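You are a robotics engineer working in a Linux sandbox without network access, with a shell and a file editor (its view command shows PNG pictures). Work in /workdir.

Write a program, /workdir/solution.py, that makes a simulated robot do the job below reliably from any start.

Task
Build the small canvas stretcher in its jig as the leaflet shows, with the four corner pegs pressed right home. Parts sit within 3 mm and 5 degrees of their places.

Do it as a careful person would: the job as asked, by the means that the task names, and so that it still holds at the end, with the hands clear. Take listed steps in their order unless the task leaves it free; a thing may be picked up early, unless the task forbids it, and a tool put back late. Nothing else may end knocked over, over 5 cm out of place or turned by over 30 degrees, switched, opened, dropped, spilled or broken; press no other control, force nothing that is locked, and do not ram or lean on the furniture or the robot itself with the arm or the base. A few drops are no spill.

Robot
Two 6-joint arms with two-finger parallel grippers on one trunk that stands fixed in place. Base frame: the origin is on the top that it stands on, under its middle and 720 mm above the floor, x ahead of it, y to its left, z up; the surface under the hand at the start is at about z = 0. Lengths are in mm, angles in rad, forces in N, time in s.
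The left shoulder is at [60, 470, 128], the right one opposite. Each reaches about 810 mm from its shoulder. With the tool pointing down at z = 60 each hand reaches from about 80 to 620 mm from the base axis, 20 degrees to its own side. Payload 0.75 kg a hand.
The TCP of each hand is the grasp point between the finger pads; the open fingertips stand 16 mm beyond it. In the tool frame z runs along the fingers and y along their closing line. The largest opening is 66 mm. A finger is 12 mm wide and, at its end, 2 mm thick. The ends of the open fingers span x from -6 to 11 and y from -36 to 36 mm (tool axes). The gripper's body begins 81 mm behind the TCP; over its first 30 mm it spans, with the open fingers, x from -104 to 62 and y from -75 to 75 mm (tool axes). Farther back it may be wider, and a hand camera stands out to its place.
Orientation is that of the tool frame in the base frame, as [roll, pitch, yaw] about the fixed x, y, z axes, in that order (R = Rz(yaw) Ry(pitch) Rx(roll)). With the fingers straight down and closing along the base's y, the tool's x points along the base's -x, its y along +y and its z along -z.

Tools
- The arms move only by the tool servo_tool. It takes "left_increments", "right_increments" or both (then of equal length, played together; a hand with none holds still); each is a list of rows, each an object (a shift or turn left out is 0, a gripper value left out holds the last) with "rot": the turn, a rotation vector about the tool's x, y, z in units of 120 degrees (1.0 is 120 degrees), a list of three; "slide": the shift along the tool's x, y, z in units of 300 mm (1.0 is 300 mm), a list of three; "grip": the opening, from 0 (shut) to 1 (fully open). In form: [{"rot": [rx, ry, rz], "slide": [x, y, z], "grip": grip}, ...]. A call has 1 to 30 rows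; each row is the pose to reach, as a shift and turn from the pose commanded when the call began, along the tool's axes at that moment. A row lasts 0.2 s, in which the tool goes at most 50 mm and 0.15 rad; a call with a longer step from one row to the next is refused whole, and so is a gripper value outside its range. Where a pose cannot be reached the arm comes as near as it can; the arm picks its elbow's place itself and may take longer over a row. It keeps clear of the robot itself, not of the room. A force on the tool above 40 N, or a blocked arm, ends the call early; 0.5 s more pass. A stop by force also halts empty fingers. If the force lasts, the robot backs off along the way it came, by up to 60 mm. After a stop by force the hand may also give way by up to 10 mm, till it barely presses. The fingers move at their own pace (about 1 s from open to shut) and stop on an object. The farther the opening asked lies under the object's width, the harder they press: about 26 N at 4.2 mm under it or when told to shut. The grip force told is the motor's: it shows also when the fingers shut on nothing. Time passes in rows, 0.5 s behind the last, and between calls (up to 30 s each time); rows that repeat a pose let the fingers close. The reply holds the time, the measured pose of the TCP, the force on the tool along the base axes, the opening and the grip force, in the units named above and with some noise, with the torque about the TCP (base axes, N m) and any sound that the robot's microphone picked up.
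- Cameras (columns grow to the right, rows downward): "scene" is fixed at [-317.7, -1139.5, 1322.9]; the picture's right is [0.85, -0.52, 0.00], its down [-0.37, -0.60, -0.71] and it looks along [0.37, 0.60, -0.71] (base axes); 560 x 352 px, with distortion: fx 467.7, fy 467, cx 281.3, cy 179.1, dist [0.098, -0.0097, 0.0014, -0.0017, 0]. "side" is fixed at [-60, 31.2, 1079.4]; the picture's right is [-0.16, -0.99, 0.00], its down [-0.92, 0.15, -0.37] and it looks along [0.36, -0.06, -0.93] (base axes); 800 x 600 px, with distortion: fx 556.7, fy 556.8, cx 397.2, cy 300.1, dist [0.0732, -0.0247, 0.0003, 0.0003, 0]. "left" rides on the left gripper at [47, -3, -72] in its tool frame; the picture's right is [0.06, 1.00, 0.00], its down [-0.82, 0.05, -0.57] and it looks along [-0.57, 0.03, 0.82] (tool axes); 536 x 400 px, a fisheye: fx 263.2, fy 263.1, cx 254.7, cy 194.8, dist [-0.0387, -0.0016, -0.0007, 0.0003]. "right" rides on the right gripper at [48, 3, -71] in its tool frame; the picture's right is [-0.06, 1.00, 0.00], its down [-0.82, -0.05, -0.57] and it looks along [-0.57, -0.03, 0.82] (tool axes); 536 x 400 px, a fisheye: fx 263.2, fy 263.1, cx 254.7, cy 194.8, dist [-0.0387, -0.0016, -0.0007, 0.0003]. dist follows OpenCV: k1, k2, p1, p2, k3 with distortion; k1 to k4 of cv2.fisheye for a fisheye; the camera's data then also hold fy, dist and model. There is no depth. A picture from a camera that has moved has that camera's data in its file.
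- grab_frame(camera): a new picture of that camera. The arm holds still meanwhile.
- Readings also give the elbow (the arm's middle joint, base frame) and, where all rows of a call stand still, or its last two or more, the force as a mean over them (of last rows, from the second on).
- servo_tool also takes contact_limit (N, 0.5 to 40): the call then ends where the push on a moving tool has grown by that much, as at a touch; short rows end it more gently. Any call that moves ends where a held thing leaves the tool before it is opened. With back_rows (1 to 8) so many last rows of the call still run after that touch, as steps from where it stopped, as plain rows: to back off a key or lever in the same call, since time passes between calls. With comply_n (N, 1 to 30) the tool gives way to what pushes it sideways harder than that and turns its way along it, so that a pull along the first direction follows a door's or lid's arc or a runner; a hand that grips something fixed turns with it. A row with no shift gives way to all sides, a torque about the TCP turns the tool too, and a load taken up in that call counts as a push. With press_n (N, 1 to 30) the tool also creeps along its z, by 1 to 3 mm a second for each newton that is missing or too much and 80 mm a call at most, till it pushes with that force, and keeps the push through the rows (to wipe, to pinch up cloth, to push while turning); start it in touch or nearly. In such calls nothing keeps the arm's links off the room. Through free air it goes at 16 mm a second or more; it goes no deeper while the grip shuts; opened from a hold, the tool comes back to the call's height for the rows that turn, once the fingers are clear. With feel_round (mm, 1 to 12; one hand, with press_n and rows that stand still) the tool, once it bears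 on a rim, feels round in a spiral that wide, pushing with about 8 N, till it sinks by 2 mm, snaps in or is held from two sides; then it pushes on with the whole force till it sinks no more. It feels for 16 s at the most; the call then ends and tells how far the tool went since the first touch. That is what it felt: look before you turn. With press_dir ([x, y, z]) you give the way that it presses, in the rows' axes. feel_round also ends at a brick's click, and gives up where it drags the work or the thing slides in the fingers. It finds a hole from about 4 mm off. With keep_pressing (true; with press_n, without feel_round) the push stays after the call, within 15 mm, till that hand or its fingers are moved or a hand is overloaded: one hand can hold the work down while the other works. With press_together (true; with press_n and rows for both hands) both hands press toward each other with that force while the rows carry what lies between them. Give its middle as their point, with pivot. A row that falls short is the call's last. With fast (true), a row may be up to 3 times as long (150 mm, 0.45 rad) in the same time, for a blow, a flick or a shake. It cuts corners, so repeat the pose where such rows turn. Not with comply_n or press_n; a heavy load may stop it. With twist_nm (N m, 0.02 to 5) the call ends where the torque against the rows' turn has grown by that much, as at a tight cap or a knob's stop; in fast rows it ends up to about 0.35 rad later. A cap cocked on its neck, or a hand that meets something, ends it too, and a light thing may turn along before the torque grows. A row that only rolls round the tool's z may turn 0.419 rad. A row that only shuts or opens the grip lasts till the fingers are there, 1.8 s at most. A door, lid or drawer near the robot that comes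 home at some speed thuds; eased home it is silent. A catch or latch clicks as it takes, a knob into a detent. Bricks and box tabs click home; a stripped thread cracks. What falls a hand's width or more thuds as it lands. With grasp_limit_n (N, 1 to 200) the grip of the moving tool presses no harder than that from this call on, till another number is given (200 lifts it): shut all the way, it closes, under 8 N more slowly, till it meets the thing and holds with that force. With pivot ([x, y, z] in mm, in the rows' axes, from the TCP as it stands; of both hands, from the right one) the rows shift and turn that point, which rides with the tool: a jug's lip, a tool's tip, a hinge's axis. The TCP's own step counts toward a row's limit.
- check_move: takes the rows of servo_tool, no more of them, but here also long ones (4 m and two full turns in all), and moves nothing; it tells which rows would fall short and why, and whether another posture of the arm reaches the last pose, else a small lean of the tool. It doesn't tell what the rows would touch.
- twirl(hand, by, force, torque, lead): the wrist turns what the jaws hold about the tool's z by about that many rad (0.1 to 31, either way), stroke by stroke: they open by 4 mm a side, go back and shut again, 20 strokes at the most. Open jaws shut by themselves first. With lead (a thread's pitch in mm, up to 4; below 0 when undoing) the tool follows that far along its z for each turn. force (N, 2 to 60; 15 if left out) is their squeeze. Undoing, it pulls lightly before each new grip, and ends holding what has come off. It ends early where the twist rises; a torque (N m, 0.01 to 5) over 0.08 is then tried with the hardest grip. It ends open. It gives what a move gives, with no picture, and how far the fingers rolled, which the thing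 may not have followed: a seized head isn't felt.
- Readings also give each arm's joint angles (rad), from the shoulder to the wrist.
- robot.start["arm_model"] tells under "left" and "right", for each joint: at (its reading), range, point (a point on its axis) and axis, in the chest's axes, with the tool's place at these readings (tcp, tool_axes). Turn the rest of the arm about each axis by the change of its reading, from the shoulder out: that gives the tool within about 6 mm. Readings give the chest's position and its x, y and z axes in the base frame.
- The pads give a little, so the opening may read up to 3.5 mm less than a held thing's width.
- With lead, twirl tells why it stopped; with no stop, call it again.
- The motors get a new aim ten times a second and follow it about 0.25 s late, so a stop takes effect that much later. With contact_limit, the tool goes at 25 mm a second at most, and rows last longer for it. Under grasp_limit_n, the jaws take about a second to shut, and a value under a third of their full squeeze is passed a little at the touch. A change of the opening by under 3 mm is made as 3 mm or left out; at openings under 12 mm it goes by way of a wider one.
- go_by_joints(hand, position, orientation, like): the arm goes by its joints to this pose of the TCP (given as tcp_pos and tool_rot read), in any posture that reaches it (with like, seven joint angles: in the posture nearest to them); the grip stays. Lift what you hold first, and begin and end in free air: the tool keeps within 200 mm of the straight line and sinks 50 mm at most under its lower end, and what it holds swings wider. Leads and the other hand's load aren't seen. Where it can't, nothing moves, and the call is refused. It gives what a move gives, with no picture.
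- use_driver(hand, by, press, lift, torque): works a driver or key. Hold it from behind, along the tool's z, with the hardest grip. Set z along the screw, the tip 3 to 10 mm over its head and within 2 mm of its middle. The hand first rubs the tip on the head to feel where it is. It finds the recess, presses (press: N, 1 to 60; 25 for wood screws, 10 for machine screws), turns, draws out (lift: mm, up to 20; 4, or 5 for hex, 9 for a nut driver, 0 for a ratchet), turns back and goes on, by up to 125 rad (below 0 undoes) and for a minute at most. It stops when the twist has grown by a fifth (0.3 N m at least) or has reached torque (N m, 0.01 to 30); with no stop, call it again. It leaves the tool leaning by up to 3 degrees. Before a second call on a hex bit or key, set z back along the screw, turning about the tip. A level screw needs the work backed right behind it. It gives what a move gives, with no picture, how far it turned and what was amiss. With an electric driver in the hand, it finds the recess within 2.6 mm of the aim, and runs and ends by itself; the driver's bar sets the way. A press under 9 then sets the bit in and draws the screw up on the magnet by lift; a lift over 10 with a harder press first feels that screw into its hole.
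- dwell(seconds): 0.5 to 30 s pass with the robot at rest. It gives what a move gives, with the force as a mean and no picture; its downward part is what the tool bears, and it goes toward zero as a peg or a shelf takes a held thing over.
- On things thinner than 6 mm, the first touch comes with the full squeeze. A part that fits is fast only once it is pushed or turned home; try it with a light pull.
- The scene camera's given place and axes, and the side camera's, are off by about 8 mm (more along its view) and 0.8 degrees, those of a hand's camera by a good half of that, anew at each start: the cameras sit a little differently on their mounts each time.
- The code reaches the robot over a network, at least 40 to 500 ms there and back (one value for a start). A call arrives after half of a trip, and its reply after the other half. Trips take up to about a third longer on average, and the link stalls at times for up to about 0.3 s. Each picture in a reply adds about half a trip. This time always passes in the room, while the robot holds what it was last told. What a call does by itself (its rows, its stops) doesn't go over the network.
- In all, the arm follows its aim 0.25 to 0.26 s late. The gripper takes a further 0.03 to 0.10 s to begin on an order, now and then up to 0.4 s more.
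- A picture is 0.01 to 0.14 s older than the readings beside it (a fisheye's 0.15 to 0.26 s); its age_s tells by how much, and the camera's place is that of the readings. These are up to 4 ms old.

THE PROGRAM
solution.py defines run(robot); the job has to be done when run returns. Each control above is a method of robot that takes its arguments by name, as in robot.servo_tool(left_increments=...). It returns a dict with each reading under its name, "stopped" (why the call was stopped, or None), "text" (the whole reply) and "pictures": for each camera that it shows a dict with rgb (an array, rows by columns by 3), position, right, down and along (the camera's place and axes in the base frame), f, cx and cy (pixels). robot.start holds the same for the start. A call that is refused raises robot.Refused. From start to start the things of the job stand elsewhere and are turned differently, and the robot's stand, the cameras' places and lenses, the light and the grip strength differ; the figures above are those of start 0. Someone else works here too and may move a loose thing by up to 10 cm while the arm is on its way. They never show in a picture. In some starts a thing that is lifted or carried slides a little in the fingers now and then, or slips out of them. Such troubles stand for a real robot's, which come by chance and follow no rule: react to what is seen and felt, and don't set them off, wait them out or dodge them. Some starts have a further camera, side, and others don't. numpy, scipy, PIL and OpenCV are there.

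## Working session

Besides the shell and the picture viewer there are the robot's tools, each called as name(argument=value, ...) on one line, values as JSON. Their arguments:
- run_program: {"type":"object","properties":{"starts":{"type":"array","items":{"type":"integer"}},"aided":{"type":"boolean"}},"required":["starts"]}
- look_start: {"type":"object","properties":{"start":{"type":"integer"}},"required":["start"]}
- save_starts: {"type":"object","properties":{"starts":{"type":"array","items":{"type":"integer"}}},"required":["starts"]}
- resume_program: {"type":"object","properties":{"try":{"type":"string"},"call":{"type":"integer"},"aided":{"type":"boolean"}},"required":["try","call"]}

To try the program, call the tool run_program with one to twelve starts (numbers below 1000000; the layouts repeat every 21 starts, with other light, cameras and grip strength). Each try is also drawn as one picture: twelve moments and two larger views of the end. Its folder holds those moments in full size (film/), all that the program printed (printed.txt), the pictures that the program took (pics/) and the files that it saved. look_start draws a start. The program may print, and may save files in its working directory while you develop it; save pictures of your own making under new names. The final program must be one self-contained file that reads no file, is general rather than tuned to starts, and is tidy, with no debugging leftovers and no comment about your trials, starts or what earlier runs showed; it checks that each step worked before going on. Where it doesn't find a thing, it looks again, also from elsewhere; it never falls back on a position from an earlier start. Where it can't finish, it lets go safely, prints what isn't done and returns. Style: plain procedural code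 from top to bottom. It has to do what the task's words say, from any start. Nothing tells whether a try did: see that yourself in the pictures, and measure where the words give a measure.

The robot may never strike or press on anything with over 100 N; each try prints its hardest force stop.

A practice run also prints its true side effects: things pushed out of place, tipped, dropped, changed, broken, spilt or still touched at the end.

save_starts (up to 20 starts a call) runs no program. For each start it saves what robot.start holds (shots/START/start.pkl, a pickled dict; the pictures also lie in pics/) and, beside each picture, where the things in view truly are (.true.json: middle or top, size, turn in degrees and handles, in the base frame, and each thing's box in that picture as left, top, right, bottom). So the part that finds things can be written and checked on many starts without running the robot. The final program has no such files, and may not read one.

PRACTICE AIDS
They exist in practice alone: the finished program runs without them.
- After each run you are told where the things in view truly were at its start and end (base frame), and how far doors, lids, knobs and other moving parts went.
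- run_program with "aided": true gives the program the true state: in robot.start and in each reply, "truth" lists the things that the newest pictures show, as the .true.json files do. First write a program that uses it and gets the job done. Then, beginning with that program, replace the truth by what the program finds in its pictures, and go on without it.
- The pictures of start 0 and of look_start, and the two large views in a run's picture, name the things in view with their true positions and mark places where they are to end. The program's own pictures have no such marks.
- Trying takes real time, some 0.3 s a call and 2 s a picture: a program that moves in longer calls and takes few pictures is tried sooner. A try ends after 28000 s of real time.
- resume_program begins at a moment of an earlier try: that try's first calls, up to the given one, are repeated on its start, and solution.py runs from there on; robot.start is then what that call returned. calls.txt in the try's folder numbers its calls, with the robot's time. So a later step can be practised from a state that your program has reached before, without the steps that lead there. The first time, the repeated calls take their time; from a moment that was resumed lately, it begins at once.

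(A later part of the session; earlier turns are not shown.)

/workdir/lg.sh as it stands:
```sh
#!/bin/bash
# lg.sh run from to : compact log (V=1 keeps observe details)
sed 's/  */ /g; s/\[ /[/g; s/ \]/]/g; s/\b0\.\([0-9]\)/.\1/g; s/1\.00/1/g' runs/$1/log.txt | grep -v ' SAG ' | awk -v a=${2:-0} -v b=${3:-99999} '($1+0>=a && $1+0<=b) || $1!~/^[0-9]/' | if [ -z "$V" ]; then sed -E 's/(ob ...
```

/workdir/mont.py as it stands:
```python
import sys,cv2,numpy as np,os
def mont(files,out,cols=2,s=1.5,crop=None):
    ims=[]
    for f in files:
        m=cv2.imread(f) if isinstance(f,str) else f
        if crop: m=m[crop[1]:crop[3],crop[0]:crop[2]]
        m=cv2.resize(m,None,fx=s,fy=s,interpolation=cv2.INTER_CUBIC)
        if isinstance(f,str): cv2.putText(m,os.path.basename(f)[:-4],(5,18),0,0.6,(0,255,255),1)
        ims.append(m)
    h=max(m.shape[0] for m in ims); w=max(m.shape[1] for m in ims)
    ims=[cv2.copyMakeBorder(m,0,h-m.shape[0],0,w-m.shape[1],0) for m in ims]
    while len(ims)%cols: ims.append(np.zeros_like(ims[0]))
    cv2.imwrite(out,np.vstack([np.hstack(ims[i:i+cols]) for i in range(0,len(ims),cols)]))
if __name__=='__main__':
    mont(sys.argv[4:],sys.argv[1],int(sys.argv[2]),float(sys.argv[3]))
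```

run_program(starts=[22,27,36,37,38,39,40,41,42,43,44,45])

```text
start 22: the program ran to its end; ended at 1604 s after 871 calls; force stops 0; side effects: none; picture: runs/031_start22/film.png
truly, at the start (base frame, mm): long stretcher bar middle [306.0, 221.0, 17.0], turned -2.0 degrees; short stretcher bar middle [425.0, 319.0, 17.0], turned 1.0 degrees; long stretcher bar middle [328.0, 273.0, 17.0], turned 0.0 degrees; short stretcher bar middle [142.0, -204.0, 17.0], turned 173.0 degrees; cross bar middle [393.0, 415.0, 9.0], turned 157.0 degrees; small mitred brace middle [48.0, -313.0, 6.0], turned 180.0 degrees; small mitred brace middle [184.0, -353.0, 6.0], turned 68.0 degrees; small mitred brace middle [293.0, -367.0, 6.0], turned -99.0 degrees; small mitred brace middle [621.0, -319.0, 6.0], turned -125.0 degrees; corner peg middle [490.0, -250.0, 5.0], turned 98.0 degrees; corner peg middle [496.0, -292.0, 5.0], turned 124.0 degrees; corner peg middle [364.0, -303.0, 5.0], turned -22.0 degrees; corner peg middle [516.0, -398.0, 5.0], turned 98.0 degrees; green paint pot middle [323.0, 541.0, 28.0], turned -90.0 degrees; oil bottle middle [403.0, 613.0, 37.0], turned -90.0 degrees; red paint pot middle [323.0, 613.0, 28.0], turned -90.0 degrees
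truly, at the end (base frame, mm): long stretcher bar middle [223.0, 0.0, 29.0], turned -90.0 degrees; short stretcher bar middle [328.0, 135.0, 29.0], turned -180.0 degrees; long stretcher bar middle [433.0, 0.0, 29.0], turned -90.0 degrees; short stretcher bar middle [328.0, -135.0, 29.0], turned 0.0 degrees; cross bar middle [328.0, 0.0, 21.0], turned 0.0 degrees; small mitred brace middle [404.0, -105.0, 36.0], turned -135.0 degrees; small mitred brace middle [403.0, 105.0, 36.0], turned -45.0 degrees; small mitred brace middle [253.0, -105.0, 36.0], turned 135.0 degrees; small mitred brace middle [253.0, 104.0, 36.0], turned 45.0 degrees; corner peg middle [433.0, -135.0, 30.0], turned 154.0 degrees; corner peg middle [433.0, 135.0, 30.0], turned -6.0 degrees; corner peg middle [223.0, -135.0, 30.0], turned -16.0 degrees; corner peg middle [223.0, 135.0, 30.0], turned -26.0 degrees; green paint pot middle [323.0, 541.0, 28.0], turned -90.0 degrees; orange paint pot middle [243.0, 541.0, 28.0], turned -90.0 degrees; red paint pot middle [323.0, 613.0, 28.0], turned -90.0 degrees
Setback: the brace is not seen in the fingers
Setback: the brace is not seen in the fingers
The stretcher is built.

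start 27: the program ran to its end; ended at 1487 s after 728 calls; force stops 0; side effects: none; picture: runs/031_start27/film.png
truly, at the start (base frame, mm): long stretcher bar middle [334.0, 209.0, 17.0], turned -1.0 degrees; short stretcher bar middle [390.0, 347.0, 17.0], turned -1.0 degrees; long stretcher bar middle [242.0, 261.0, 17.0], turned 2.0 degrees; short stretcher bar middle [330.0, -223.0, 17.0], turned 0.0 degrees; cross bar middle [412.0, 434.0, 9.0], turned -161.0 degrees; small mitred brace middle [103.0, -266.0, 6.0], turned -29.0 degrees; small mitred brace middle [284.0, -339.0, 6.0], turned 113.0 degrees; small mitred brace middle [503.0, -465.0, 6.0], turned 162.0 degrees; small mitred brace middle [371.0, -349.0, 6.0], turned 88.0 degrees; corner peg middle [520.0, -309.0, 5.0], turned -167.0 degrees; corner peg middle [425.0, -314.0, 24.0], turned 5.0 degrees; corner peg middle [429.0, -354.0, 24.0], turned 5.0 degrees; corner peg middle [583.0, -271.0, 5.0], turned -157.0 degrees; green paint pot middle [323.0, 541.0, 28.0], turned -90.0 degrees; peg block middle [427.0, -334.0, 9.0], turned -85.0 degrees; oil bottle middle [403.0, 613.0, 37.0], turned -90.0 degrees
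truly, at the end (base frame, mm): long stretcher bar middle [223.0, 0.0, 29.0], turned -90.0 degrees; short stretcher bar middle [328.0, 135.0, 29.0], turned 180.0 degrees; long stretcher bar middle [433.0, 0.0, 29.0], turned 90.0 degrees; short stretcher bar middle [328.0, -135.0, 29.0], turned 180.0 degrees; cross bar middle [328.0, 0.0, 21.0], turned 0.0 degrees; small mitred brace middle [253.0, 106.0, 36.0], turned 45.0 degrees; small mitred brace middle [403.0, 104.0, 36.0], turned -45.0 degrees; small mitred brace middle [403.0, -105.0, 36.0], turned -135.0 degrees; small mitred brace middle [253.0, -105.0, 36.0], turned 135.0 degrees; corner peg middle [433.0, 135.0, 30.0], turned -101.0 degrees; corner peg middle [433.0, -135.0, 30.0], turned 32.0 degrees; corner peg middle [223.0, -135.0, 30.0], turned 51.0 degrees; corner peg middle [223.0, 135.0, 30.0], turned -165.0 degrees; green paint pot middle [323.0, 541.0, 28.0], turned -90.0 degrees; orange paint pot middle [243.0, 541.0, 28.0], turned -90.0 degrees; red paint pot middle [323.0, 613.0, 28.0], turned -90.0 degrees
The stretcher is built.

start 36: the program ran to its end; ended at 3124 s after 1904 calls; force stops 0; side effects: none; picture: runs/031_start36/film.png
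truly, at the start (base frame, mm): long stretcher bar middle [299.0, 213.0, 17.0], turned 2.0 degrees; short stretcher bar middle [399.0, 337.0, 17.0], turned 8.0 degrees; long stretcher bar middle [328.0, 273.0, 17.0], turned 0.0 degrees; short stretcher bar middle [86.0, -5.0, 17.0], turned -84.0 degrees; cross bar middle [370.0, 428.0, 9.0], turned 171.0 degrees; small mitred brace middle [117.0, -278.0, 6.0], turned -51.0 degrees; small mitred brace middle [222.0, -350.0, 6.0], turned 76.0 degrees; small mitred brace middle [300.0, -278.0, 6.0], turned -99.0 degrees; small mitred brace middle [370.0, -302.0, 6.0], turned 88.0 degrees; corner peg middle [621.0, -250.0, 5.0], turned -156.0 degrees; corner peg middle [511.0, -260.0, 5.0], turned 5.0 degrees; corner peg middle [457.0, -325.0, 5.0], turned -34.0 degrees; corner peg middle [243.0, -464.0, 5.0], turned 132.0 degrees; leaflet middle [596.0, 0.0, 133.0], turned -90.0 degrees; peg block middle [428.0, -278.0, 9.0], turned -94.0 degrees
truly, at the end (base frame, mm): long stretcher bar middle [433.0, 0.0, 29.0], turned 90.0 degrees; short stretcher bar middle [328.0, 135.0, 29.0], turned -180.0 degrees; long stretcher bar middle [223.0, 0.0, 29.0], turned -90.0 degrees; short stretcher bar middle [328.0, -135.0, 29.0], turned -180.0 degrees; cross bar middle [328.0, 0.0, 21.0], turned 0.0 degrees; small mitred brace middle [117.0, -278.0, 6.0], turned -51.0 degrees; small mitred brace middle [222.0, -350.0, 6.0], turned 76.0 degrees; small mitred brace middle [300.0, -278.0, 6.0], turned -99.0 degrees; small mitred brace middle [370.0, -302.0, 6.0], turned 88.0 degrees; corner peg middle [621.0, -250.0, 5.0], turned -156.0 degrees; corner peg middle [433.0, 135.0, 30.0], turned -116.0 degrees; corner peg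 middle [433.0, -135.0, 30.0], turned 144.0 degrees; corner peg middle [224.0, 135.0, 30.0], turned -117.0 degrees; green paint pot middle [323.0, 541.0, 28.0], turned -90.0 degrees; orange paint pot middle [243.0, 541.0, 28.0], turned -90.0 degrees; red paint pot middle [323.0, 613.0, 28.0], turned -90.0 degrees
Setback: a long bar is not where it was
Setback: no way was found to take a corner peg
Setback: no way was found to take a corner peg
Setback: no way was found to take a corner peg
Setback: no way was found to take a corner peg
Setback: a corner peg was not found
Setback: no way was found to take a corner peg
Setback: a corner peg was not found
Setback: a corner peg was not found
Setback: a corner peg was not found
Setback: a corner peg was not found
Setback: a corner peg was not found
Setback: a corner peg was not found
Setback: a corner peg was not found
Setback: the part is not in the fingers
Setback: a corner peg is not where it was
Setback: a corner peg was not found
Setback: a corner peg was not found
Setback: a corner peg was not found
Setback: a corner peg was not found
Setback: a corner peg was not found
Setback: a corner peg was not found
Setback: a corner peg was not found
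Setback: a corner peg is not where it was
Setback: a corner peg was not found
Setback: a corner peg was not found
Setback: a corner peg was not found
Setback: a corner peg was not found
Setback: a corner peg was not found
Setback: a corner peg was not found
Not done: 1 x corner peg, 4 x brace

start 37: the program ran to its end; ended at 1574 s after 864 calls; force stops 0; side effects: none; picture: runs/031_start37/film.png
truly, at the start (base frame, mm): long stretcher bar middle [207.0, 208.0, 17.0], turned 3.0 degrees; short stretcher bar middle [354.0, 360.0, 17.0], turned -10.0 degrees; long stretcher bar middle [319.0, 274.0, 17.0], turned 3.0 degrees; short stretcher bar middle [294.0, -218.0, 17.0], turned -5.0 degrees; cross bar middle [337.0, 457.0, 9.0], turned 169.0 degrees; small mitred brace middle [201.0, -345.0, 6.0], turned -103.0 degrees; small mitred brace middle [287.0, -355.0, 6.0], turned 81.0 degrees; small mitred brace middle [75.0, -300.0, 6.0], turned 58.0 degrees; small mitred brace middle [449.0, -466.0, 6.0], turned -18.0 degrees; corner peg middle [459.0, -200.0, 5.0], turned -147.0 degrees; corner peg middle [531.0, -242.0, 5.0], turned -104.0 degrees; corner peg middle [343.0, -292.0, 5.0], turned -165.0 degrees; corner peg middle [393.0, -281.0, 5.0], turned -175.0 degrees; peg block middle [433.0, -335.0, 9.0], turned -90.0 degrees; leaflet middle [592.0, 8.0, 133.0], turned -92.0 degrees
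truly, at the end (base frame, mm): long stretcher bar middle [433.0, 0.0, 29.0], turned 90.0 degrees; short stretcher bar middle [328.0, 135.0, 29.0], turned 180.0 degrees; long stretcher bar middle [223.0, 0.0, 29.0], turned -90.0 degrees; short stretcher bar middle [328.0, -135.0, 29.0], turned 180.0 degrees; cross bar middle [328.0, 0.0, 21.0], turned 0.0 degrees; small mitred brace middle [253.0, 106.0, 36.0], turned 45.0 degrees; small mitred brace middle [403.0, -105.0, 36.0], turned -135.0 degrees; small mitred brace middle [403.0, 105.0, 36.0], turned -45.0 degrees; small mitred brace middle [254.0, -104.0, 36.0], turned 135.0 degrees; corner peg middle [433.0, 135.0, 30.0], turned -120.0 degrees; corner peg middle [223.0, 135.0, 30.0], turned -47.0 degrees; corner peg middle [433.0, -135.0, 30.0], turned 119.0 degrees; corner peg middle [223.0, -135.0, 30.0], turned 163.0 degrees; green paint pot middle [323.0, 541.0, 28.0], turned -90.0 degrees; orange paint pot middle [243.0, 541.0, 28.0], turned -90.0 degrees; red paint pot middle [323.0, 613.0, 28.0], turned -90.0 degrees
Setback: stopped in row 9 (left hand): the held thing left the tool; the commanded pose is now the measured one
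Setback: a corner peg is not where it was
The stretcher is built.

start 38: the program ran to its end; ended at 1804 s after 838 calls; force stops 0; side effects: none; picture: runs/031_start38/film.png
truly, at the start (base frame, mm): long stretcher bar middle [300.0, 212.0, 17.0], turned 0.0 degrees; short stretcher bar middle [310.0, 350.0, 17.0], turned -2.0 degrees; long stretcher bar middle [387.0, 281.0, 17.0], turned 2.0 degrees; short stretcher bar middle [328.0, -212.0, 17.0], turned 0.0 degrees; cross bar middle [342.0, 439.0, 9.0], turned -15.0 degrees; small mitred brace middle [227.0, -431.0, 6.0], turned 96.0 degrees; small mitred brace middle [111.0, -32.0, 6.0], turned 77.0 degrees; small mitred brace middle [324.0, -322.0, 6.0], turned -88.0 degrees; small mitred brace middle [367.0, -333.0, 6.0], turned 90.0 degrees; corner peg middle [417.0, -246.0, 5.0], turned -113.0 degrees; corner peg middle [488.0, -278.0, 5.0], turned 168.0 degrees; corner peg middle [581.0, -294.0, 5.0], turned -151.0 degrees; corner peg middle [362.0, -486.0, 5.0], turned 164.0 degrees; peg block middle [433.0, -335.0, 9.0], turned -90.0 degrees; leaflet middle [596.0, 0.0, 133.0], turned -90.0 degrees
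truly, at the end (base frame, mm): long stretcher bar middle [433.0, 0.0, 29.0], turned -90.0 degrees; short stretcher bar middle [328.0, 135.0, 29.0], turned 180.0 degrees; long stretcher bar middle [223.0, 0.0, 29.0], turned -90.0 degrees; short stretcher bar middle [328.0, -135.0, 29.0], turned 180.0 degrees; cross bar middle [328.0, 0.0, 21.0], turned 180.0 degrees; small mitred brace middle [404.0, 104.0, 36.0], turned -45.0 degrees; small mitred brace middle [253.0, 105.0, 36.0], turned 45.0 degrees; small mitred brace middle [253.0, -105.0, 36.0], turned 135.0 degrees; small mitred brace middle [403.0, -105.0, 36.0], turned -135.0 degrees; corner peg middle [433.0, -135.0, 30.0], turned -31.0 degrees; corner peg middle [223.0, 135.0, 30.0], turned -135.0 degrees; corner peg middle [223.0, -135.0, 30.0], turned -105.0 degrees; corner peg middle [433.0, 135.0, 30.0], turned -136.0 degrees; green paint pot middle [323.0, 541.0, 28.0], turned -90.0 degrees; orange paint pot middle [243.0, 541.0, 28.0], turned -90.0 degrees; red paint pot middle [323.0, 613.0, 28.0], turned -90.0 degrees
Setback: stopped in row 9 (left hand): the held thing left the tool; the commanded pose is now the measured one
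The stretcher is built.

start 39: the program ran to its end; ended at 1511 s after 822 calls; force stops 0; side effects: none; picture: runs/031_start39/film.png
truly, at the start (base frame, mm): long stretcher bar middle [290.0, 219.0, 17.0], turned -1.0 degrees; short stretcher bar middle [324.0, 477.0, 17.0], turned -177.0 degrees; long stretcher bar middle [298.0, 299.0, 17.0], turned -6.0 degrees; short stretcher bar middle [332.0, -215.0, 17.0], turned 0.0 degrees; cross bar middle [346.0, 382.0, 9.0], turned 6.0 degrees; small mitred brace middle [77.0, -216.0, 6.0], turned -75.0 degrees; small mitred brace middle [302.0, -479.0, 6.0], turned -17.0 degrees; small mitred brace middle [233.0, -345.0, 6.0], turned -110.0 degrees; small mitred brace middle [597.0, -384.0, 6.0], turned 34.0 degrees; corner peg middle [514.0, -174.0, 5.0], turned 171.0 degrees; corner peg middle [317.0, -271.0, 5.0], turned 137.0 degrees; corner peg middle [319.0, -332.0, 5.0], turned 111.0 degrees; corner peg middle [380.0, -322.0, 5.0], turned -137.0 degrees; green paint pot middle [323.0, 541.0, 28.0], turned -90.0 degrees; oil bottle middle [403.0, 613.0, 37.0], turned -90.0 degrees; red paint pot middle [323.0, 613.0, 28.0], turned -90.0 degrees
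truly, at the end (base frame, mm): long stretcher bar middle [433.0, 0.0, 29.0], turned 90.0 degrees; short stretcher bar middle [328.0, 135.0, 29.0], turned 0.0 degrees; long stretcher bar middle [223.0, 0.0, 29.0], turned -90.0 degrees; short stretcher bar middle [328.0, -135.0, 29.0], turned -180.0 degrees; cross bar middle [329.0, 0.0, 21.0], turned 180.0 degrees; small mitred brace middle [403.0, -105.0, 36.0], turned -135.0 degrees; small mitred brace middle [253.0, -105.0, 36.0], turned 135.0 degrees; small mitred brace middle [253.0, 104.0, 36.0], turned 45.0 degrees; small mitred brace middle [404.0, 104.0, 36.0], turned -45.0 degrees; corner peg middle [433.0, -135.0, 30.0], turned 97.0 degrees; corner peg middle [433.0, 135.0, 30.0], turned -29.0 degrees; corner peg middle [223.0, 135.0, 30.0], turned -113.0 degrees; corner peg middle [223.0, -135.0, 30.0], turned 130.0 degrees; green paint pot middle [323.0, 541.0, 28.0], turned -90.0 degrees; orange paint pot middle [243.0, 541.0, 28.0], turned -90.0 degrees; red paint pot middle [323.0, 613.0, 28.0], turned -90.0 degrees
Setback: stopped in row 7 (left hand): the held thing left the tool; the commanded pose is now the measured one
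The stretcher is built.

start 40: the program ran to its end; ended at 1644 s after 811 calls; force stops 0; side effects: none; picture: runs/031_start40/film.png
truly, at the start (base frame, mm): long stretcher bar middle [321.0, 113.0, 17.0], turned -2.0 degrees; short stretcher bar middle [340.0, 236.0, 17.0], turned -5.0 degrees; long stretcher bar middle [305.0, 176.0, 17.0], turned -179.0 degrees; short stretcher bar middle [318.0, -305.0, 17.0], turned 0.0 degrees; cross bar middle [242.0, 340.0, 9.0], turned 24.0 degrees; small mitred brace middle [74.0, -294.0, 6.0], turned 42.0 degrees; small mitred brace middle [265.0, -472.0, 6.0], turned 85.0 degrees; small mitred brace middle [208.0, -439.0, 6.0], turned -89.0 degrees; small mitred brace middle [341.0, -416.0, 6.0], turned 106.0 degrees; corner peg middle [501.0, -348.0, 5.0], turned -31.0 degrees; corner peg middle [578.0, -391.0, 5.0], turned 138.0 degrees; corner peg middle [526.0, -447.0, 5.0], turned -14.0 degrees; corner peg middle [383.0, -539.0, 5.0], turned -163.0 degrees; oil bottle middle [403.0, 513.0, 37.0], turned -90.0 degrees; green paint pot middle [323.0, 441.0, 28.0], turned -90.0 degrees; red paint pot middle [323.0, 513.0, 28.0], turned -90.0 degrees
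truly, at the end (base frame, mm): long stretcher bar middle [223.0, -100.0, 29.0], turned -90.0 degrees; short stretcher bar middle [328.0, 35.0, 29.0], turned 180.0 degrees; long stretcher bar middle [433.0, -100.0, 29.0], turned -90.0 degrees; short stretcher bar middle [328.0, -235.0, 29.0], turned 180.0 degrees; cross bar middle [329.0, -100.0, 21.0], turned 180.0 degrees; small mitred brace middle [253.0, 6.0, 36.0], turned 45.0 degrees; small mitred brace middle [403.0, -205.0, 36.0], turned -135.0 degrees; small mitred brace middle [404.0, 4.0, 36.0], turned -45.0 degrees; small mitred brace middle [254.0, -205.0, 36.0], turned 135.0 degrees; corner peg middle [433.0, -235.0, 30.0], turned 23.0 degrees; corner peg middle [433.0, 35.0, 30.0], turned 175.0 degrees; corner peg middle [223.0, -235.0, 30.0], turned 63.0 degrees; corner peg middle [223.0, 35.0, 30.0], turned -113.0 degrees; green paint pot middle [323.0, 441.0, 28.0], turned -90.0 degrees; red paint pot middle [323.0, 513.0, 28.0], turned -90.0 degrees; oil bottle middle [403.0, 513.0, 37.0], turned -90.0 degrees
Setback: a corner peg is not where it was
The stretcher is built.

start 41: the program ran to its end; ended at 1405 s after 779 calls; force stops 0; side effects: none; picture: runs/031_start41/film.png
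truly, at the start (base frame, mm): long stretcher bar middle [314.0, 216.0, 17.0], turned -1.0 degrees; short stretcher bar middle [386.0, 354.0, 17.0], turned 179.0 degrees; long stretcher bar middle [344.0, 270.0, 17.0], turned 1.0 degrees; short stretcher bar middle [339.0, -456.0, 17.0], turned 179.0 degrees; cross bar middle [285.0, 474.0, 9.0], turned -5.0 degrees; small mitred brace middle [113.0, -179.0, 6.0], turned -146.0 degrees; small mitred brace middle [136.0, -326.0, 6.0], turned 83.0 degrees; small mitred brace middle [238.0, -322.0, 6.0], turned -74.0 degrees; small mitred brace middle [338.0, -285.0, 6.0], turned 109.0 degrees; corner peg middle [560.0, -316.0, 5.0], turned 171.0 degrees; corner peg middle [521.0, -280.0, 5.0], turned -176.0 degrees; corner peg middle [404.0, -367.0, 5.0], turned -8.0 degrees; corner peg middle [514.0, -435.0, 5.0], turned -108.0 degrees; green paint pot middle [323.0, 541.0, 28.0], turned -90.0 degrees; oil bottle middle [403.0, 613.0, 37.0], turned -90.0 degrees; red paint pot middle [323.0, 613.0, 28.0], turned -90.0 degrees
truly, at the end (base frame, mm): long stretcher bar middle [433.0, 0.0, 29.0], turned -90.0 degrees; short stretcher bar middle [328.0, 135.0, 29.0], turned 0.0 degrees; long stretcher bar middle [223.0, 0.0, 29.0], turned -90.0 degrees; short stretcher bar middle [328.0, -135.0, 29.0], turned 0.0 degrees; cross bar middle [328.0, 0.0, 21.0], turned 180.0 degrees; small mitred brace middle [402.0, -105.0, 36.0], turned -135.0 degrees; small mitred brace middle [403.0, 104.0, 36.0], turned -45.0 degrees; small mitred brace middle [253.0, 105.0, 36.0], turned 45.0 degrees; small mitred brace middle [253.0, -104.0, 36.0], turned 135.0 degrees; corner peg middle [433.0, 135.0, 30.0], turned 82.0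 degrees; corner peg middle [223.0, 135.0, 30.0], turned -119.0 degrees; corner peg middle [223.0, -135.0, 30.0], turned 136.0 degrees; corner peg middle [433.0, -135.0, 30.0], turned 175.0 degrees; green paint pot middle [323.0, 541.0, 28.0], turned -90.0 degrees; orange paint pot middle [243.0, 541.0, 28.0], turned -90.0 degrees; red paint pot middle [323.0, 613.0, 28.0], turned -90.0 degrees
The stretcher is built.

start 42: the program ran to its end; ended at 1440 s after 769 calls; force stops 0; side effects: none; picture: runs/031_start42/film.png
truly, at the start (base frame, mm): long stretcher bar middle [310.0, 165.0, 17.0], turned 2.0 degrees; short stretcher bar middle [366.0, 280.0, 17.0], turned -1.0 degrees; long stretcher bar middle [314.0, 225.0, 17.0], turned 3.0 degrees; short stretcher bar middle [324.0, -264.0, 17.0], turned 7.0 degrees; cross bar middle [346.0, 344.0, 9.0], turned 177.0 degrees; small mitred brace middle [83.0, -262.0, 6.0], turned 141.0 degrees; small mitred brace middle [230.0, -424.0, 6.0], turned 112.0 degrees; small mitred brace middle [299.0, -389.0, 6.0], turned -89.0 degrees; small mitred brace middle [363.0, -403.0, 6.0], turned 91.0 degrees; corner peg middle [487.0, -279.0, 5.0], turned -119.0 degrees; corner peg middle [604.0, -276.0, 5.0], turned 166.0 degrees; corner peg middle [549.0, -361.0, 5.0], turned 164.0 degrees; corner peg middle [540.0, -427.0, 5.0], turned 55.0 degrees; green paint pot middle [323.0, 491.0, 28.0], turned -90.0 degrees; oil bottle middle [403.0, 563.0, 37.0], turned -90.0 degrees; red paint pot middle [323.0, 563.0, 28.0], turned -90.0 degrees
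truly, at the end (base frame, mm): long stretcher bar middle [433.0, -50.0, 29.0], turned 90.0 degrees; short stretcher bar middle [328.0, 85.0, 29.0], turned 180.0 degrees; long stretcher bar middle [223.0, -50.0, 29.0], turned -90.0 degrees; short stretcher bar middle [328.0, -185.0, 29.0], turned -180.0 degrees; cross bar middle [328.0, -50.0, 21.0], turned 0.0 degrees; small mitred brace middle [403.0, -155.0, 36.0], turned -135.0 degrees; small mitred brace middle [403.0, 54.0, 36.0], turned -45.0 degrees; small mitred brace middle [253.0, 55.0, 36.0], turned 45.0 degrees; small mitred brace middle [253.0, -155.0, 36.0], turned 135.0 degrees; corner peg middle [433.0, -185.0, 30.0], turned 145.0 degrees; corner peg middle [433.0, 85.0, 30.0], turned -145.0 degrees; corner peg middle [223.0, 85.0, 30.0], turned -134.0 degrees; corner peg middle [223.0, -185.0, 30.0], turned -169.0 degrees; green paint pot middle [323.0, 491.0, 28.0], turned -90.0 degrees; orange paint pot middle [243.0, 491.0, 28.0], turned -90.0 degrees; red paint pot middle [323.0, 563.0, 28.0], turned -90.0 degrees
The stretcher is built.

start 43: the program ran to its end; ended at 1691 s after 919 calls; force stops 0; side effects: none; picture: runs/031_start43/film.png
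truly, at the start (base frame, mm): long stretcher bar middle [306.0, 221.0, 17.0], turned -2.0 degrees; short stretcher bar middle [425.0, 319.0, 17.0], turned 1.0 degrees; long stretcher bar middle [328.0, 273.0, 17.0], turned 0.0 degrees; short stretcher bar middle [142.0, -204.0, 17.0], turned 173.0 degrees; cross bar middle [393.0, 415.0, 9.0], turned 157.0 degrees; small mitred brace middle [48.0, -313.0, 6.0], turned 180.0 degrees; small mitred brace middle [184.0, -353.0, 6.0], turned 68.0 degrees; small mitred brace middle [293.0, -367.0, 6.0], turned -99.0 degrees; small mitred brace middle [621.0, -319.0, 6.0], turned -125.0 degrees; corner peg middle [490.0, -250.0, 5.0], turned 98.0 degrees; corner peg middle [496.0, -292.0, 5.0], turned 124.0 degrees; corner peg middle [364.0, -303.0, 5.0], turned -22.0 degrees; corner peg middle [516.0, -398.0, 5.0], turned 98.0 degrees; green paint pot middle [323.0, 541.0, 28.0], turned -90.0 degrees; oil bottle middle [403.0, 613.0, 37.0], turned -90.0 degrees; red paint pot middle [323.0, 613.0, 28.0], turned -90.0 degrees
truly, at the end (base frame, mm): long stretcher bar middle [223.0, 0.0, 29.0], turned -90.0 degrees; short stretcher bar middle [328.0, 135.0, 29.0], turned 180.0 degrees; long stretcher bar middle [433.0, 0.0, 29.0], turned -90.0 degrees; short stretcher bar middle [328.0, -135.0, 29.0], turned 0.0 degrees; cross bar middle [328.0, 0.0, 21.0], turned 0.0 degrees; small mitred brace middle [403.0, 105.0, 36.0], turned -45.0 degrees; small mitred brace middle [403.0, -105.0, 36.0], turned -135.0 degrees; small mitred brace middle [254.0, -105.0, 36.0], turned 135.0 degrees; small mitred brace middle [253.0, 105.0, 36.0], turned 45.0 degrees; corner peg middle [433.0, -135.0, 30.0], turned 121.0 degrees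; corner peg middle [223.0, -135.0, 30.0], turned 149.0 degrees; corner peg middle [434.0, 134.0, 30.0], turned -141.0 degrees; corner peg middle [223.0, 135.0, 30.0], turned -1.0 degrees; green paint pot middle [323.0, 541.0, 28.0], turned -90.0 degrees; orange paint pot middle [243.0, 541.0, 28.0], turned -90.0 degrees; red paint pot middle [323.0, 613.0, 28.0], turned -90.0 degrees
Setback: a corner peg is not where it was
The stretcher is built.

start 44: the program ran to its end; ended at 2936 s after 1491 calls; force stops 0; side effects: none; picture: runs/031_start44/film.png
truly, at the start (base frame, mm): long stretcher bar middle [311.0, 205.0, 17.0], turned 3.0 degrees; short stretcher bar middle [346.0, 356.0, 17.0], turned -5.0 degrees; long stretcher bar middle [354.0, 269.0, 17.0], turned -4.0 degrees; short stretcher bar middle [351.0, -217.0, 17.0], turned 6.0 degrees; cross bar middle [377.0, 476.0, 9.0], turned -1.0 degrees; small mitred brace middle [97.0, -104.0, 6.0], turned -161.0 degrees; small mitred brace middle [224.0, -434.0, 6.0], turned -111.0 degrees; small mitred brace middle [327.0, -341.0, 6.0], turned -76.0 degrees; small mitred brace middle [93.0, -312.0, 6.0], turned 156.0 degrees; corner peg middle [511.0, -250.0, 5.0], turned 127.0 degrees; corner peg middle [383.0, -316.0, 5.0], turned 175.0 degrees; corner peg middle [641.0, -279.0, 5.0], turned 167.0 degrees; corner peg middle [515.0, -299.0, 5.0], turned 85.0 degrees; peg block middle [433.0, -335.0, 9.0], turned -90.0 degrees; leaflet middle [596.0, 0.0, 133.0], turned -90.0 degrees
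truly, at the end (base frame, mm): long stretcher bar middle [433.0, 0.0, 29.0], turned 90.0 degrees; short stretcher bar middle [328.0, 135.0, 29.0], turned 180.0 degrees; long stretcher bar middle [223.0, 0.0, 29.0], turned -90.0 degrees; short stretcher bar middle [328.0, -135.0, 29.0], turned 180.0 degrees; cross bar middle [328.0, 0.0, 21.0], turned 180.0 degrees; small mitred brace middle [253.0, 104.0, 36.0], turned 45.0 degrees; small mitred brace middle [403.0, -105.0, 36.0], turned -135.0 degrees; small mitred brace middle [253.0, -105.0, 36.0], turned 135.0 degrees; small mitred brace middle [403.0, 104.0, 36.0], turned -45.0 degrees; corner peg middle [223.0, 135.0, 30.0], turned -3.0 degrees; corner peg middle [433.0, 135.0, 30.0], turned -117.0 degrees; corner peg middle [223.0, -135.0, 30.0], turned 97.0 degrees; corner peg middle [433.0, -135.0, 30.0], turned 146.0 degrees; green paint pot middle [323.0, 541.0, 28.0], turned -90.0 degrees; orange paint pot middle [243.0, 541.0, 28.0], turned -90.0 degrees; red paint pot middle [323.0, 613.0, 28.0], turned -90.0 degrees
Setback: a corner peg is not where it was
Setback: a corner peg is not where it was
Setback: a corner peg was not found
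Setback: a corner peg was not found
Setback: a corner peg was not found
Setback: a corner peg was not found
Setback: a corner peg was not found
Setback: a corner peg is not where it was
Setback: a corner peg was not found
Setback: the part is not in the fingers
Setback: the part is not in the fingers
Setback: the part is not in the fingers
Setback: the part is not in the fingers
Setback: a corner peg is not where it was
The stretcher is built.

start 45: the program ran to its end; ended at 1512 s after 735 calls; force stops 0; side effects: none; picture: runs/031_start45/film.png
truly, at the start (base frame, mm): long stretcher bar middle [323.0, 213.0, 17.0], turned -4.0 degrees; short stretcher bar middle [240.0, 360.0, 17.0], turned 0.0 degrees; long stretcher bar middle [367.0, 284.0, 17.0], turned 1.0 degrees; short stretcher bar middle [137.0, -48.0, 17.0], turned -79.0 degrees; cross bar middle [252.0, 426.0, 9.0], turned 9.0 degrees; small mitred brace middle [432.0, -467.0, 6.0], turned -159.0 degrees; small mitred brace middle [132.0, -257.0, 6.0], turned 117.0 degrees; small mitred brace middle [290.0, -283.0, 6.0], turned -96.0 degrees; small mitred brace middle [362.0, -311.0, 6.0], turned 91.0 degrees; corner peg middle [459.0, -213.0, 5.0], turned -165.0 degrees; corner peg middle [502.0, -296.0, 5.0], turned 16.0 degrees; corner peg middle [524.0, -351.0, 5.0], turned 76.0 degrees; corner peg middle [418.0, -393.0, 24.0], turned -6.0 degrees; green paint pot middle [323.0, 541.0, 28.0], turned -90.0 degrees; oil bottle middle [403.0, 613.0, 37.0], turned -90.0 degrees; peg block middle [424.0, -334.0, 9.0], turned -96.0 degrees
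truly, at the end (base frame, mm): long stretcher bar middle [433.0, 0.0, 29.0], turned -90.0 degrees; short stretcher bar middle [328.0, -135.0, 29.0], turned 0.0 degrees; long stretcher bar middle [223.0, 0.0, 29.0], turned -90.0 degrees; short stretcher bar middle [328.0, 135.0, 29.0], turned 180.0 degrees; cross bar middle [328.0, 0.0, 21.0], turned 180.0 degrees; small mitred brace middle [403.0, -105.0, 36.0], turned -135.0 degrees; small mitred brace middle [254.0, -105.0, 36.0], turned 135.0 degrees; small mitred brace middle [253.0, 105.0, 36.0], turned 45.0 degrees; small mitred brace middle [404.0, 104.0, 36.0], turned -45.0 degrees; corner peg middle [223.0, -135.0, 30.0], turned 125.0 degrees; corner peg middle [433.0, 135.0, 30.0], turned -94.0 degrees; corner peg middle [223.0, 135.0, 30.0], turned -29.0 degrees; corner peg middle [433.0, -135.0, 30.0], turned 6.0 degrees; green paint pot middle [323.0, 541.0, 28.0], turned -90.0 degrees; orange paint pot middle [243.0, 541.0, 28.0], turned -90.0 degrees; red paint pot middle [323.0, 613.0, 28.0], turned -90.0 degrees
The stretcher is built.
```

```bash
cd /workdir; cp -r src w/src_031; ./lg.sh 031_start36 | grep -E "SETBACK|MOVE|found|stock|CHECK" | cut -c1-260 | head -60
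```

```text
74 104 found [('jig', ([332., -9., 0.])), ('short', ([414., 328., -0.])), ('brace', ([118., -281., -0.])), ('brace', ([218., -359., -0.])), ('block', ([425., -291., -0.])), ('long', ([339., 264., 0.])
76 104 MOVE long left [338.5 263.83 0.] [227.09 -6.62 12.] True 0 0 1.23
108 168 MOVE long left [309.64 205.2 -.09] [437.05 -10.71 12.] True 9 10 1.92
112 176 SETBACK a long bar is not where it was
157 236 stock [('long', ([310., 205., -0.]))] -> [('long', ([354., 240., -0.]))]
161 245 MOVE long left [353.87 240.14 -.02] [437.05 -10.71 12.] True 9 10 1.90
193 300 MOVE short left [411.44 328.29 .08] [334.7 126.31 12.] True 0 0 .48
230 374 CHECK right hand would fall short: row 13 (row 13: the arm would meet the robot's body; short by 3.0 mm and .0 rad; another posture of 
232 374 CHECK right hand would fall short: row 12, 13, 14 (row 12: the arm would meet the robot's body; short by 9.0 mm and .0 rad; another pos
234 374 CHECK right hand would fall short: row 13 (row 13: the arm would meet the robot's body; short by 5.0 mm and .0 rad; another posture of 
236 374 CHECK right hand would fall short: row 12, 13 (row 12: the arm would meet the robot's body; short by 13.0 mm and .0 rad; another postur
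238 374 CHECK right hand would fall short: row 12, 13, 14 (row 12: the arm would meet the robot's body; short by 13.0 mm and .0 rad; no clear p
240 374 CHECK right hand would fall short: row 12, 13, 14 (row 12: the arm would meet the robot's body; short by 27.0 mm and .0 rad; no clear p
242 374 CHECK right hand would fall short: row 12, 13, 14 (row 12: the arm would meet the robot's body; short by 15.0 mm and .0 rad; no clear p
245 374 MOVE short right [89.59 -7.95 -0.] [329.44 -143.64 12.] True 42 42 6.75
286 479 MOVE cross left [384.69 420.7 0.] [332.07 -8.66 12.] True 0 0 .45
326 560 MOVE peg right [507.55 -275.05 5.] [180. 231.34 18.] False 45 45 2.50
362 627 MOVE peg left [181.14 231.32 18.] [439.68 124.27 30.] True 0 0 .00
409 720 MOVE peg right [235.92 -472.38 5.] [140. 231.34 18.] False 40 50 2.61
443 778 MOVE peg left [141.11 229.52 18.01] [229.72 128.36 30.] True 0 0 .01
486 861 MOVE peg right [452.97 -338.48 5.] [272.08 -7.49 48.] False 30 60 4.09
519 923 MOVE peg right [272.08 -9.48 48.] [434.42 -145.68 30.] True 0 0 .07
561 1005 SETBACK no way was found to take a corner peg
600 1051 stock [('peg', ([617., -270., 5.]))] -> [('peg', ([619., -265., 5.]))]
600 1051 SETBACK no way was found to take a corner peg
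638 1102 stock [('peg', ([619., -265., 5.]))] -> [('peg', ([619., -265., 5.]))]
638 1102 SETBACK no way was found to take a corner peg
676 1154 stock [('peg', ([619., -265., 5.]))] -> [('peg', ([619., -264., 5.]))]
676 1154 SETBACK no way was found to take a corner peg
714 1205 stock [('peg', ([619., -264., 5.]))] -> []
748 1264 stock [('peg', ([619., -264., 5.]))] -> []
748 1264 SETBACK a corner peg was not found
786 1321 stock [('peg', ([619., -264., 5.]))] -> [('peg', ([618., -266., 5.]))]
786 1321 SETBACK no way was found to take a corner peg
824 1373 stock [('peg', ([618., -266., 5.]))] -> []
858 1436 stock [('peg', ([618., -266., 5.]))] -> []
858 1436 SETBACK a corner peg was not found
896 1493 stock [('peg', ([618., -266., 5.]))] -> []
896 1493 SETBACK a corner peg was not found
934 1550 stock [('peg', ([618., -266., 5.]))] -> []
934 1550 SETBACK a corner peg was not found
972 1612 stock [('peg', ([618., -266., 5.]))] -> []
972 1612 SETBACK a corner peg was not found
1010 1668 stock [('peg', ([618., -266., 5.]))] -> []
1010 1668 SETBACK a corner peg was not found
1048 1727 stock [('peg', ([618., -266., 5.]))] -> []
1048 1727 SETBACK a corner peg was not found
1086 1790 stock [('peg', ([618., -266., 5.]))] -> []
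1086 1790 SETBACK a corner peg was not found
1124 1844 stock [('peg', ([618., -266., 5.]))] -> [('peg', ([423., -171., 35.]))]
1126 1844 MOVE peg right [422.92 -171.34 35.01] [100. -128.66 18.] False 30 60 3.92
1140 1891 SETBACK the part is not in the fingers
1180 1940 stock [] -> []
1182 1940 MOVE peg right [433.28 -164.81 35.01] [272.08 -7.49 48.] False 30 59 4.37
1186 1950 SETBACK a corner peg is not where it was
1232 2009 stock [('peg', ([433., -165., 35.]))] -> []
1272 2081 stock [('peg', ([433., -165., 35.]))] -> []
1272 2081 SETBACK a corner peg was not found
1316 2152 stock [('peg', ([433., -165., 35.]))] -> []
1316 2152 SETBACK a corner peg was not found
```

```bash
cd /workdir; ./lg.sh 031_start44 | grep -E "SETBACK|MOVE|found|stock|CHECK" | cut -c1-220 | sed -n 7,60p
```

```text
251 477 MOVE short right [347.84 -225.93 -.04] [324.9 -144.11 12.] True 0 0 .59
289 556 MOVE cross left [381.66 466.57 -.02] [326.49 -9.12 12.] True 0 0 .50
333 668 MOVE peg right [377.71 -327.55 5.01] [180. 230.88 18.] False 45 45 2.90
368 742 MOVE peg left [182.51 227.76 18.] [433.07 124.64 30.] True 0 0 .06
410 834 MOVE peg right [508.98 -310.29 4.99] [100. -209.12 18.] False 30 59 3.58
415 846 SETBACK a corner peg is not where it was
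460 917 stock [('peg', ([509., -310., 5.]))] -> [('peg', ([506., -261., 5.]))]
462 917 MOVE peg right [506.11 -261.44 5.01] [100. 190.88 18.] False 30 60 3.96
498 1014 MOVE peg left [100.15 191.56 18.01] [223.08 127.11 30.] True 0 0 .06
543 1107 MOVE peg right [635.12 -291.37 4.99] [220. -249.12 18.] False 41 50 6.54
547 1117 SETBACK a corner peg is not where it was
586 1176 stock [('peg', ([635., -291., 5.]))] -> []
586 1176 SETBACK a corner peg was not found
628 1262 stock [('peg', ([635., -291., 5.]))] -> []
628 1262 SETBACK a corner peg was not found
666 1331 stock [('peg', ([635., -291., 5.]))] -> []
666 1331 SETBACK a corner peg was not found
704 1396 stock [('peg', ([635., -291., 5.]))] -> []
704 1396 SETBACK a corner peg was not found
742 1466 stock [('peg', ([635., -291., 5.]))] -> []
742 1466 SETBACK a corner peg was not found
780 1529 stock [('peg', ([635., -291., 5.]))] -> [('peg', ([166., -546., 5.]))]
782 1529 MOVE peg right [166.3 -546.08 5.02] [220. -249.12 18.] False 40 50 3.75
786 1552 SETBACK a corner peg is not where it was
831 1626 stock [('peg', ([166., -546., 5.]))] -> []
831 1626 SETBACK a corner peg was not found
875 1700 stock [('peg', ([166., -546., 5.]))] -> [('peg', ([238., -112., 35.]))]
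877 1700 MOVE peg right [238.46 -111.58 35.] [266.49 -8.41 48.] False 30 60 3.68
887 1746 SETBACK the part is not in the fingers
933 1831 stock [('peg', ([166., -546., 5.]))] -> [('peg', ([510., -310., 5.]))]
937 1855 MOVE peg left [240.02 -111.52 35.] [226.49 -7.94 48.] False 30 59 3.97
947 1877 SETBACK the part is not in the fingers
984 1930 stock [] -> []
986 1930 MOVE peg right [240.33 -108.83 34.99] [266.49 -8.41 48.] False 30 60 4.51
997 1960 SETBACK the part is not in the fingers
1036 2016 stock [] -> []
1038 2016 MOVE peg right [240.68 -109.7 35.] [266.49 -8.41 48.] False 30 60 4.57
1049 2046 SETBACK the part is not in the fingers
1088 2102 stock [] -> []
1090 2102 MOVE peg right [242.07 -108.06 35.] [180. -249.12 18.] False 45 45 4.88
1094 2116 SETBACK a corner peg is not where it was
1139 2183 stock [('peg', ([242., -108., 35.]))] -> [('peg', ([635., -291., 5.]))]
1141 2183 MOVE peg right [510.43 -310.4 4.99] [266.49 -8.41 48.] False 30 59 3.50
1174 2267 MOVE peg right [266.53 -9.54 47.99] [429.89 -145.34 30.] True 0 0 .12
1220 2362 MOVE peg right [634.97 -291.31 5.] [220. -249.12 18.] False 41 50 6.12
1253 2431 MOVE peg right [217.54 -249.12 17.96] [219.91 -142.87 30.] True 0 0 .11
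1296 2519 MOVE brace right [323.22 -350.25 -.41] [250.26 -113.23 30.] True 0 0 .60
1339 2614 MOVE brace left [94.29 -110.64 -.09] [252.73 96.76 30.] True 10 10 1.26
1379 2705 MOVE brace right [217.81 -444.16 -.16] [400.25 -114.99 30.] True 10 10 4.17
1414 2775 CHECK right hand would fall short: row 14 (row 14: the arm would meet the robot's body; short by 6.0 mm and .0 rad; no clear posture re
1417 2775 MOVE brace right [90.64 -318.39 -.13] [100. 190.88 0.] False 29 30 7.75
1450 2853 MOVE brace left [98.35 188.4 -.02] [402.72 94.99 30.] True 0 0 .79
```

```bash
cd /workdir; for r in 031_start44 031_start43 031_start40 031_start37; do echo == $r; V=1 W=220 ./lg.sh $r | grep -B3 "SETBACK a corner peg is not" | grep -E "observe|SETB|MOVE"; done; V=1 W=220 ./lg.sh 031_start22 | grep -B4 SETBACK
```

```text
== 031_start44
410 834 MOVE peg right [508.98 -310.29 4.99] [100. -209.12 18.] False 30 59 3.58
415 846 observe peg pe:59/.34/.50 bl:203/1/1 cam [-.27 -.55 -3.51 .43 -.09 -.12] thing [-0. .45 .45 -4.94 0. -0.] #70
415 846 SETBACK a corner peg is not where it was
543 1107 MOVE peg right [635.12 -291.37 4.99] [220. -249.12 18.] False 41 50 6.54
547 1117 observe peg pe:23/.91/.88 cam [.52 .27 -.39 .02 .15 -0.] thing [0. 2.84 .36 4.55 0. -0.] #88
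547 1117 SETBACK a corner peg is not where it was
782 1529 MOVE peg right [166.3 -546.08 5.02] [220. -249.12 18.] False 40 50 3.75
786 1552 observe peg pe:58/.41/.30 cam [.4 .39 .08 -.15 .15 .06] thing [-.01 -5.21 -3.98 .69 0. -0.] #89
786 1552 SETBACK a corner peg is not where it was
1090 2102 MOVE peg right [242.07 -108.06 35.] [180. -249.12 18.] False 45 45 4.88
1094 2116 observe peg pe:24/.42/.33 ji:134/.75/.84 sh:107/.97/1 lo:122/.93/.88 lo:134/.87/.83 cr:240/.97/.95 sh:128/.88/.83 cam [-1.95 -.24 -.76 -.01 -.21 -.35] thing [0. -.09 -.55 .18 -0. -0.] #98
1094 2116 SETBACK a corner peg is not where it was
== 031_start43
264 471 MOVE peg right [368.03 -300.99 5.] [100. 162.2 18.] False 30 60 3.14
268 479 observe peg pe:58/.91/.89 ji:134/.97/.97 bl:249/.99/.97 sh:66/.61/.33 br:173/.99/.98 cam [1.04 -1.26 -1.99 .26 -.01 .16] thing [-.01 .71 .86 1.73 -0. 0.] #54
271 485 observe peg pe:65/.00/.08 ji:76/.75/.76 bl:153/1/1 br:56/1/1 cam [.57 -1.02 -1.72 .3 -.07 .12] thing [0. 0. 0. -0. -0. 0.] #55
271 485 SETBACK a corner peg is not where it was
== 031_start40
264 532 MOVE peg right [382.27 -535.32 5.] [100. -177.02 18.] False 45 45 2.20
268 541 observe peg pe:61/.03/.07 bl:96/1/1 br:98/.99/1 sh:83/.65/.31 cam [.94 -1.79 .08 -.21 -.07 .5] thing [-0. 8.04 .05 -4.1 -0. 0.] #52
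268 541 SETBACK a corner peg is not where it was
== 031_start37
391 681 MOVE peg right [529.32 -243.24 5.] [100. 161.19 18.] False 30 60 2.95
395 701 observe peg pe:57/.00/.12 ji:95/1/1 pe:51/1/1 cam [-.42 -.27 -1.7 .18 -.39 .24] thing [-0. 0. -0. -0. 0. 0.] #69
395 701 SETBACK a corner peg is not where it was
623 1169 line up 0 [.02 -2.47 0. -5.37 4.27 -.3] height 58.52 goal [.12 -.01 .01]
626 1178 observe brace br:111/.54/.54 ji:64/.42/.67 sh:27/.74/.56 cr:117/1/1 cam [-.06 -.35 .09 .09 .03 -.11] thing [.58 -.03 -.05 -.13 -.45 .16] #133
626 1178 LOAD SEARCH .55 .55 [.34 -.06 .4 -.2 -.35 .07]
626 1178 observe brace br:112/.54/.54 ji:64/.42/.67 sh:27/.74/.56 cr:117/1/1 cam [-.06 -.35 .09 .09 .03 -.11] thing [.28 -.01 -.4 -.13 -.14 .08] #134
626 1178 SETBACK the brace is not seen in the fingers
--
634 1190 line up 0 [-2.15 -2.72 0. -4.41 4.87 -.19] height 59.29 goal [.13 .03 .02]
637 1198 observe brace br:111/.55/.53 ji:65/.49/.68 sh:26/.73/.56 cr:118/1/1 cam [.02 .05 .15 .01 -0. -.03] thing [-.09 -.03 .04 -.17 -.03 .01] #137
637 1198 LOAD SEARCH .55 .55 [.05 -.04 .09 -.2 -.02 -0.]
637 1198 observe brace br:110/.55/.55 ji:65/.49/.68 sh:26/.73/.56 cr:118/1/1 cam [.02 .05 .15 .01 -0. -.03] thing [-0. -.02 .08 -.2 -.12 .03] #138
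637 1198 SETBACK the brace is not seen in the fingers
```

```bash
cd /workdir; python3 mont.py w/m.png 3 0.5 runs/031_start44/v070.jpg runs/031_start44/v088.jpg runs/031_start44/v089.jpg runs/031_start22/v133.jpg runs/031_start40/v052.jpg runs/031_start37/v069.jpg
```

```text
(no output)
```

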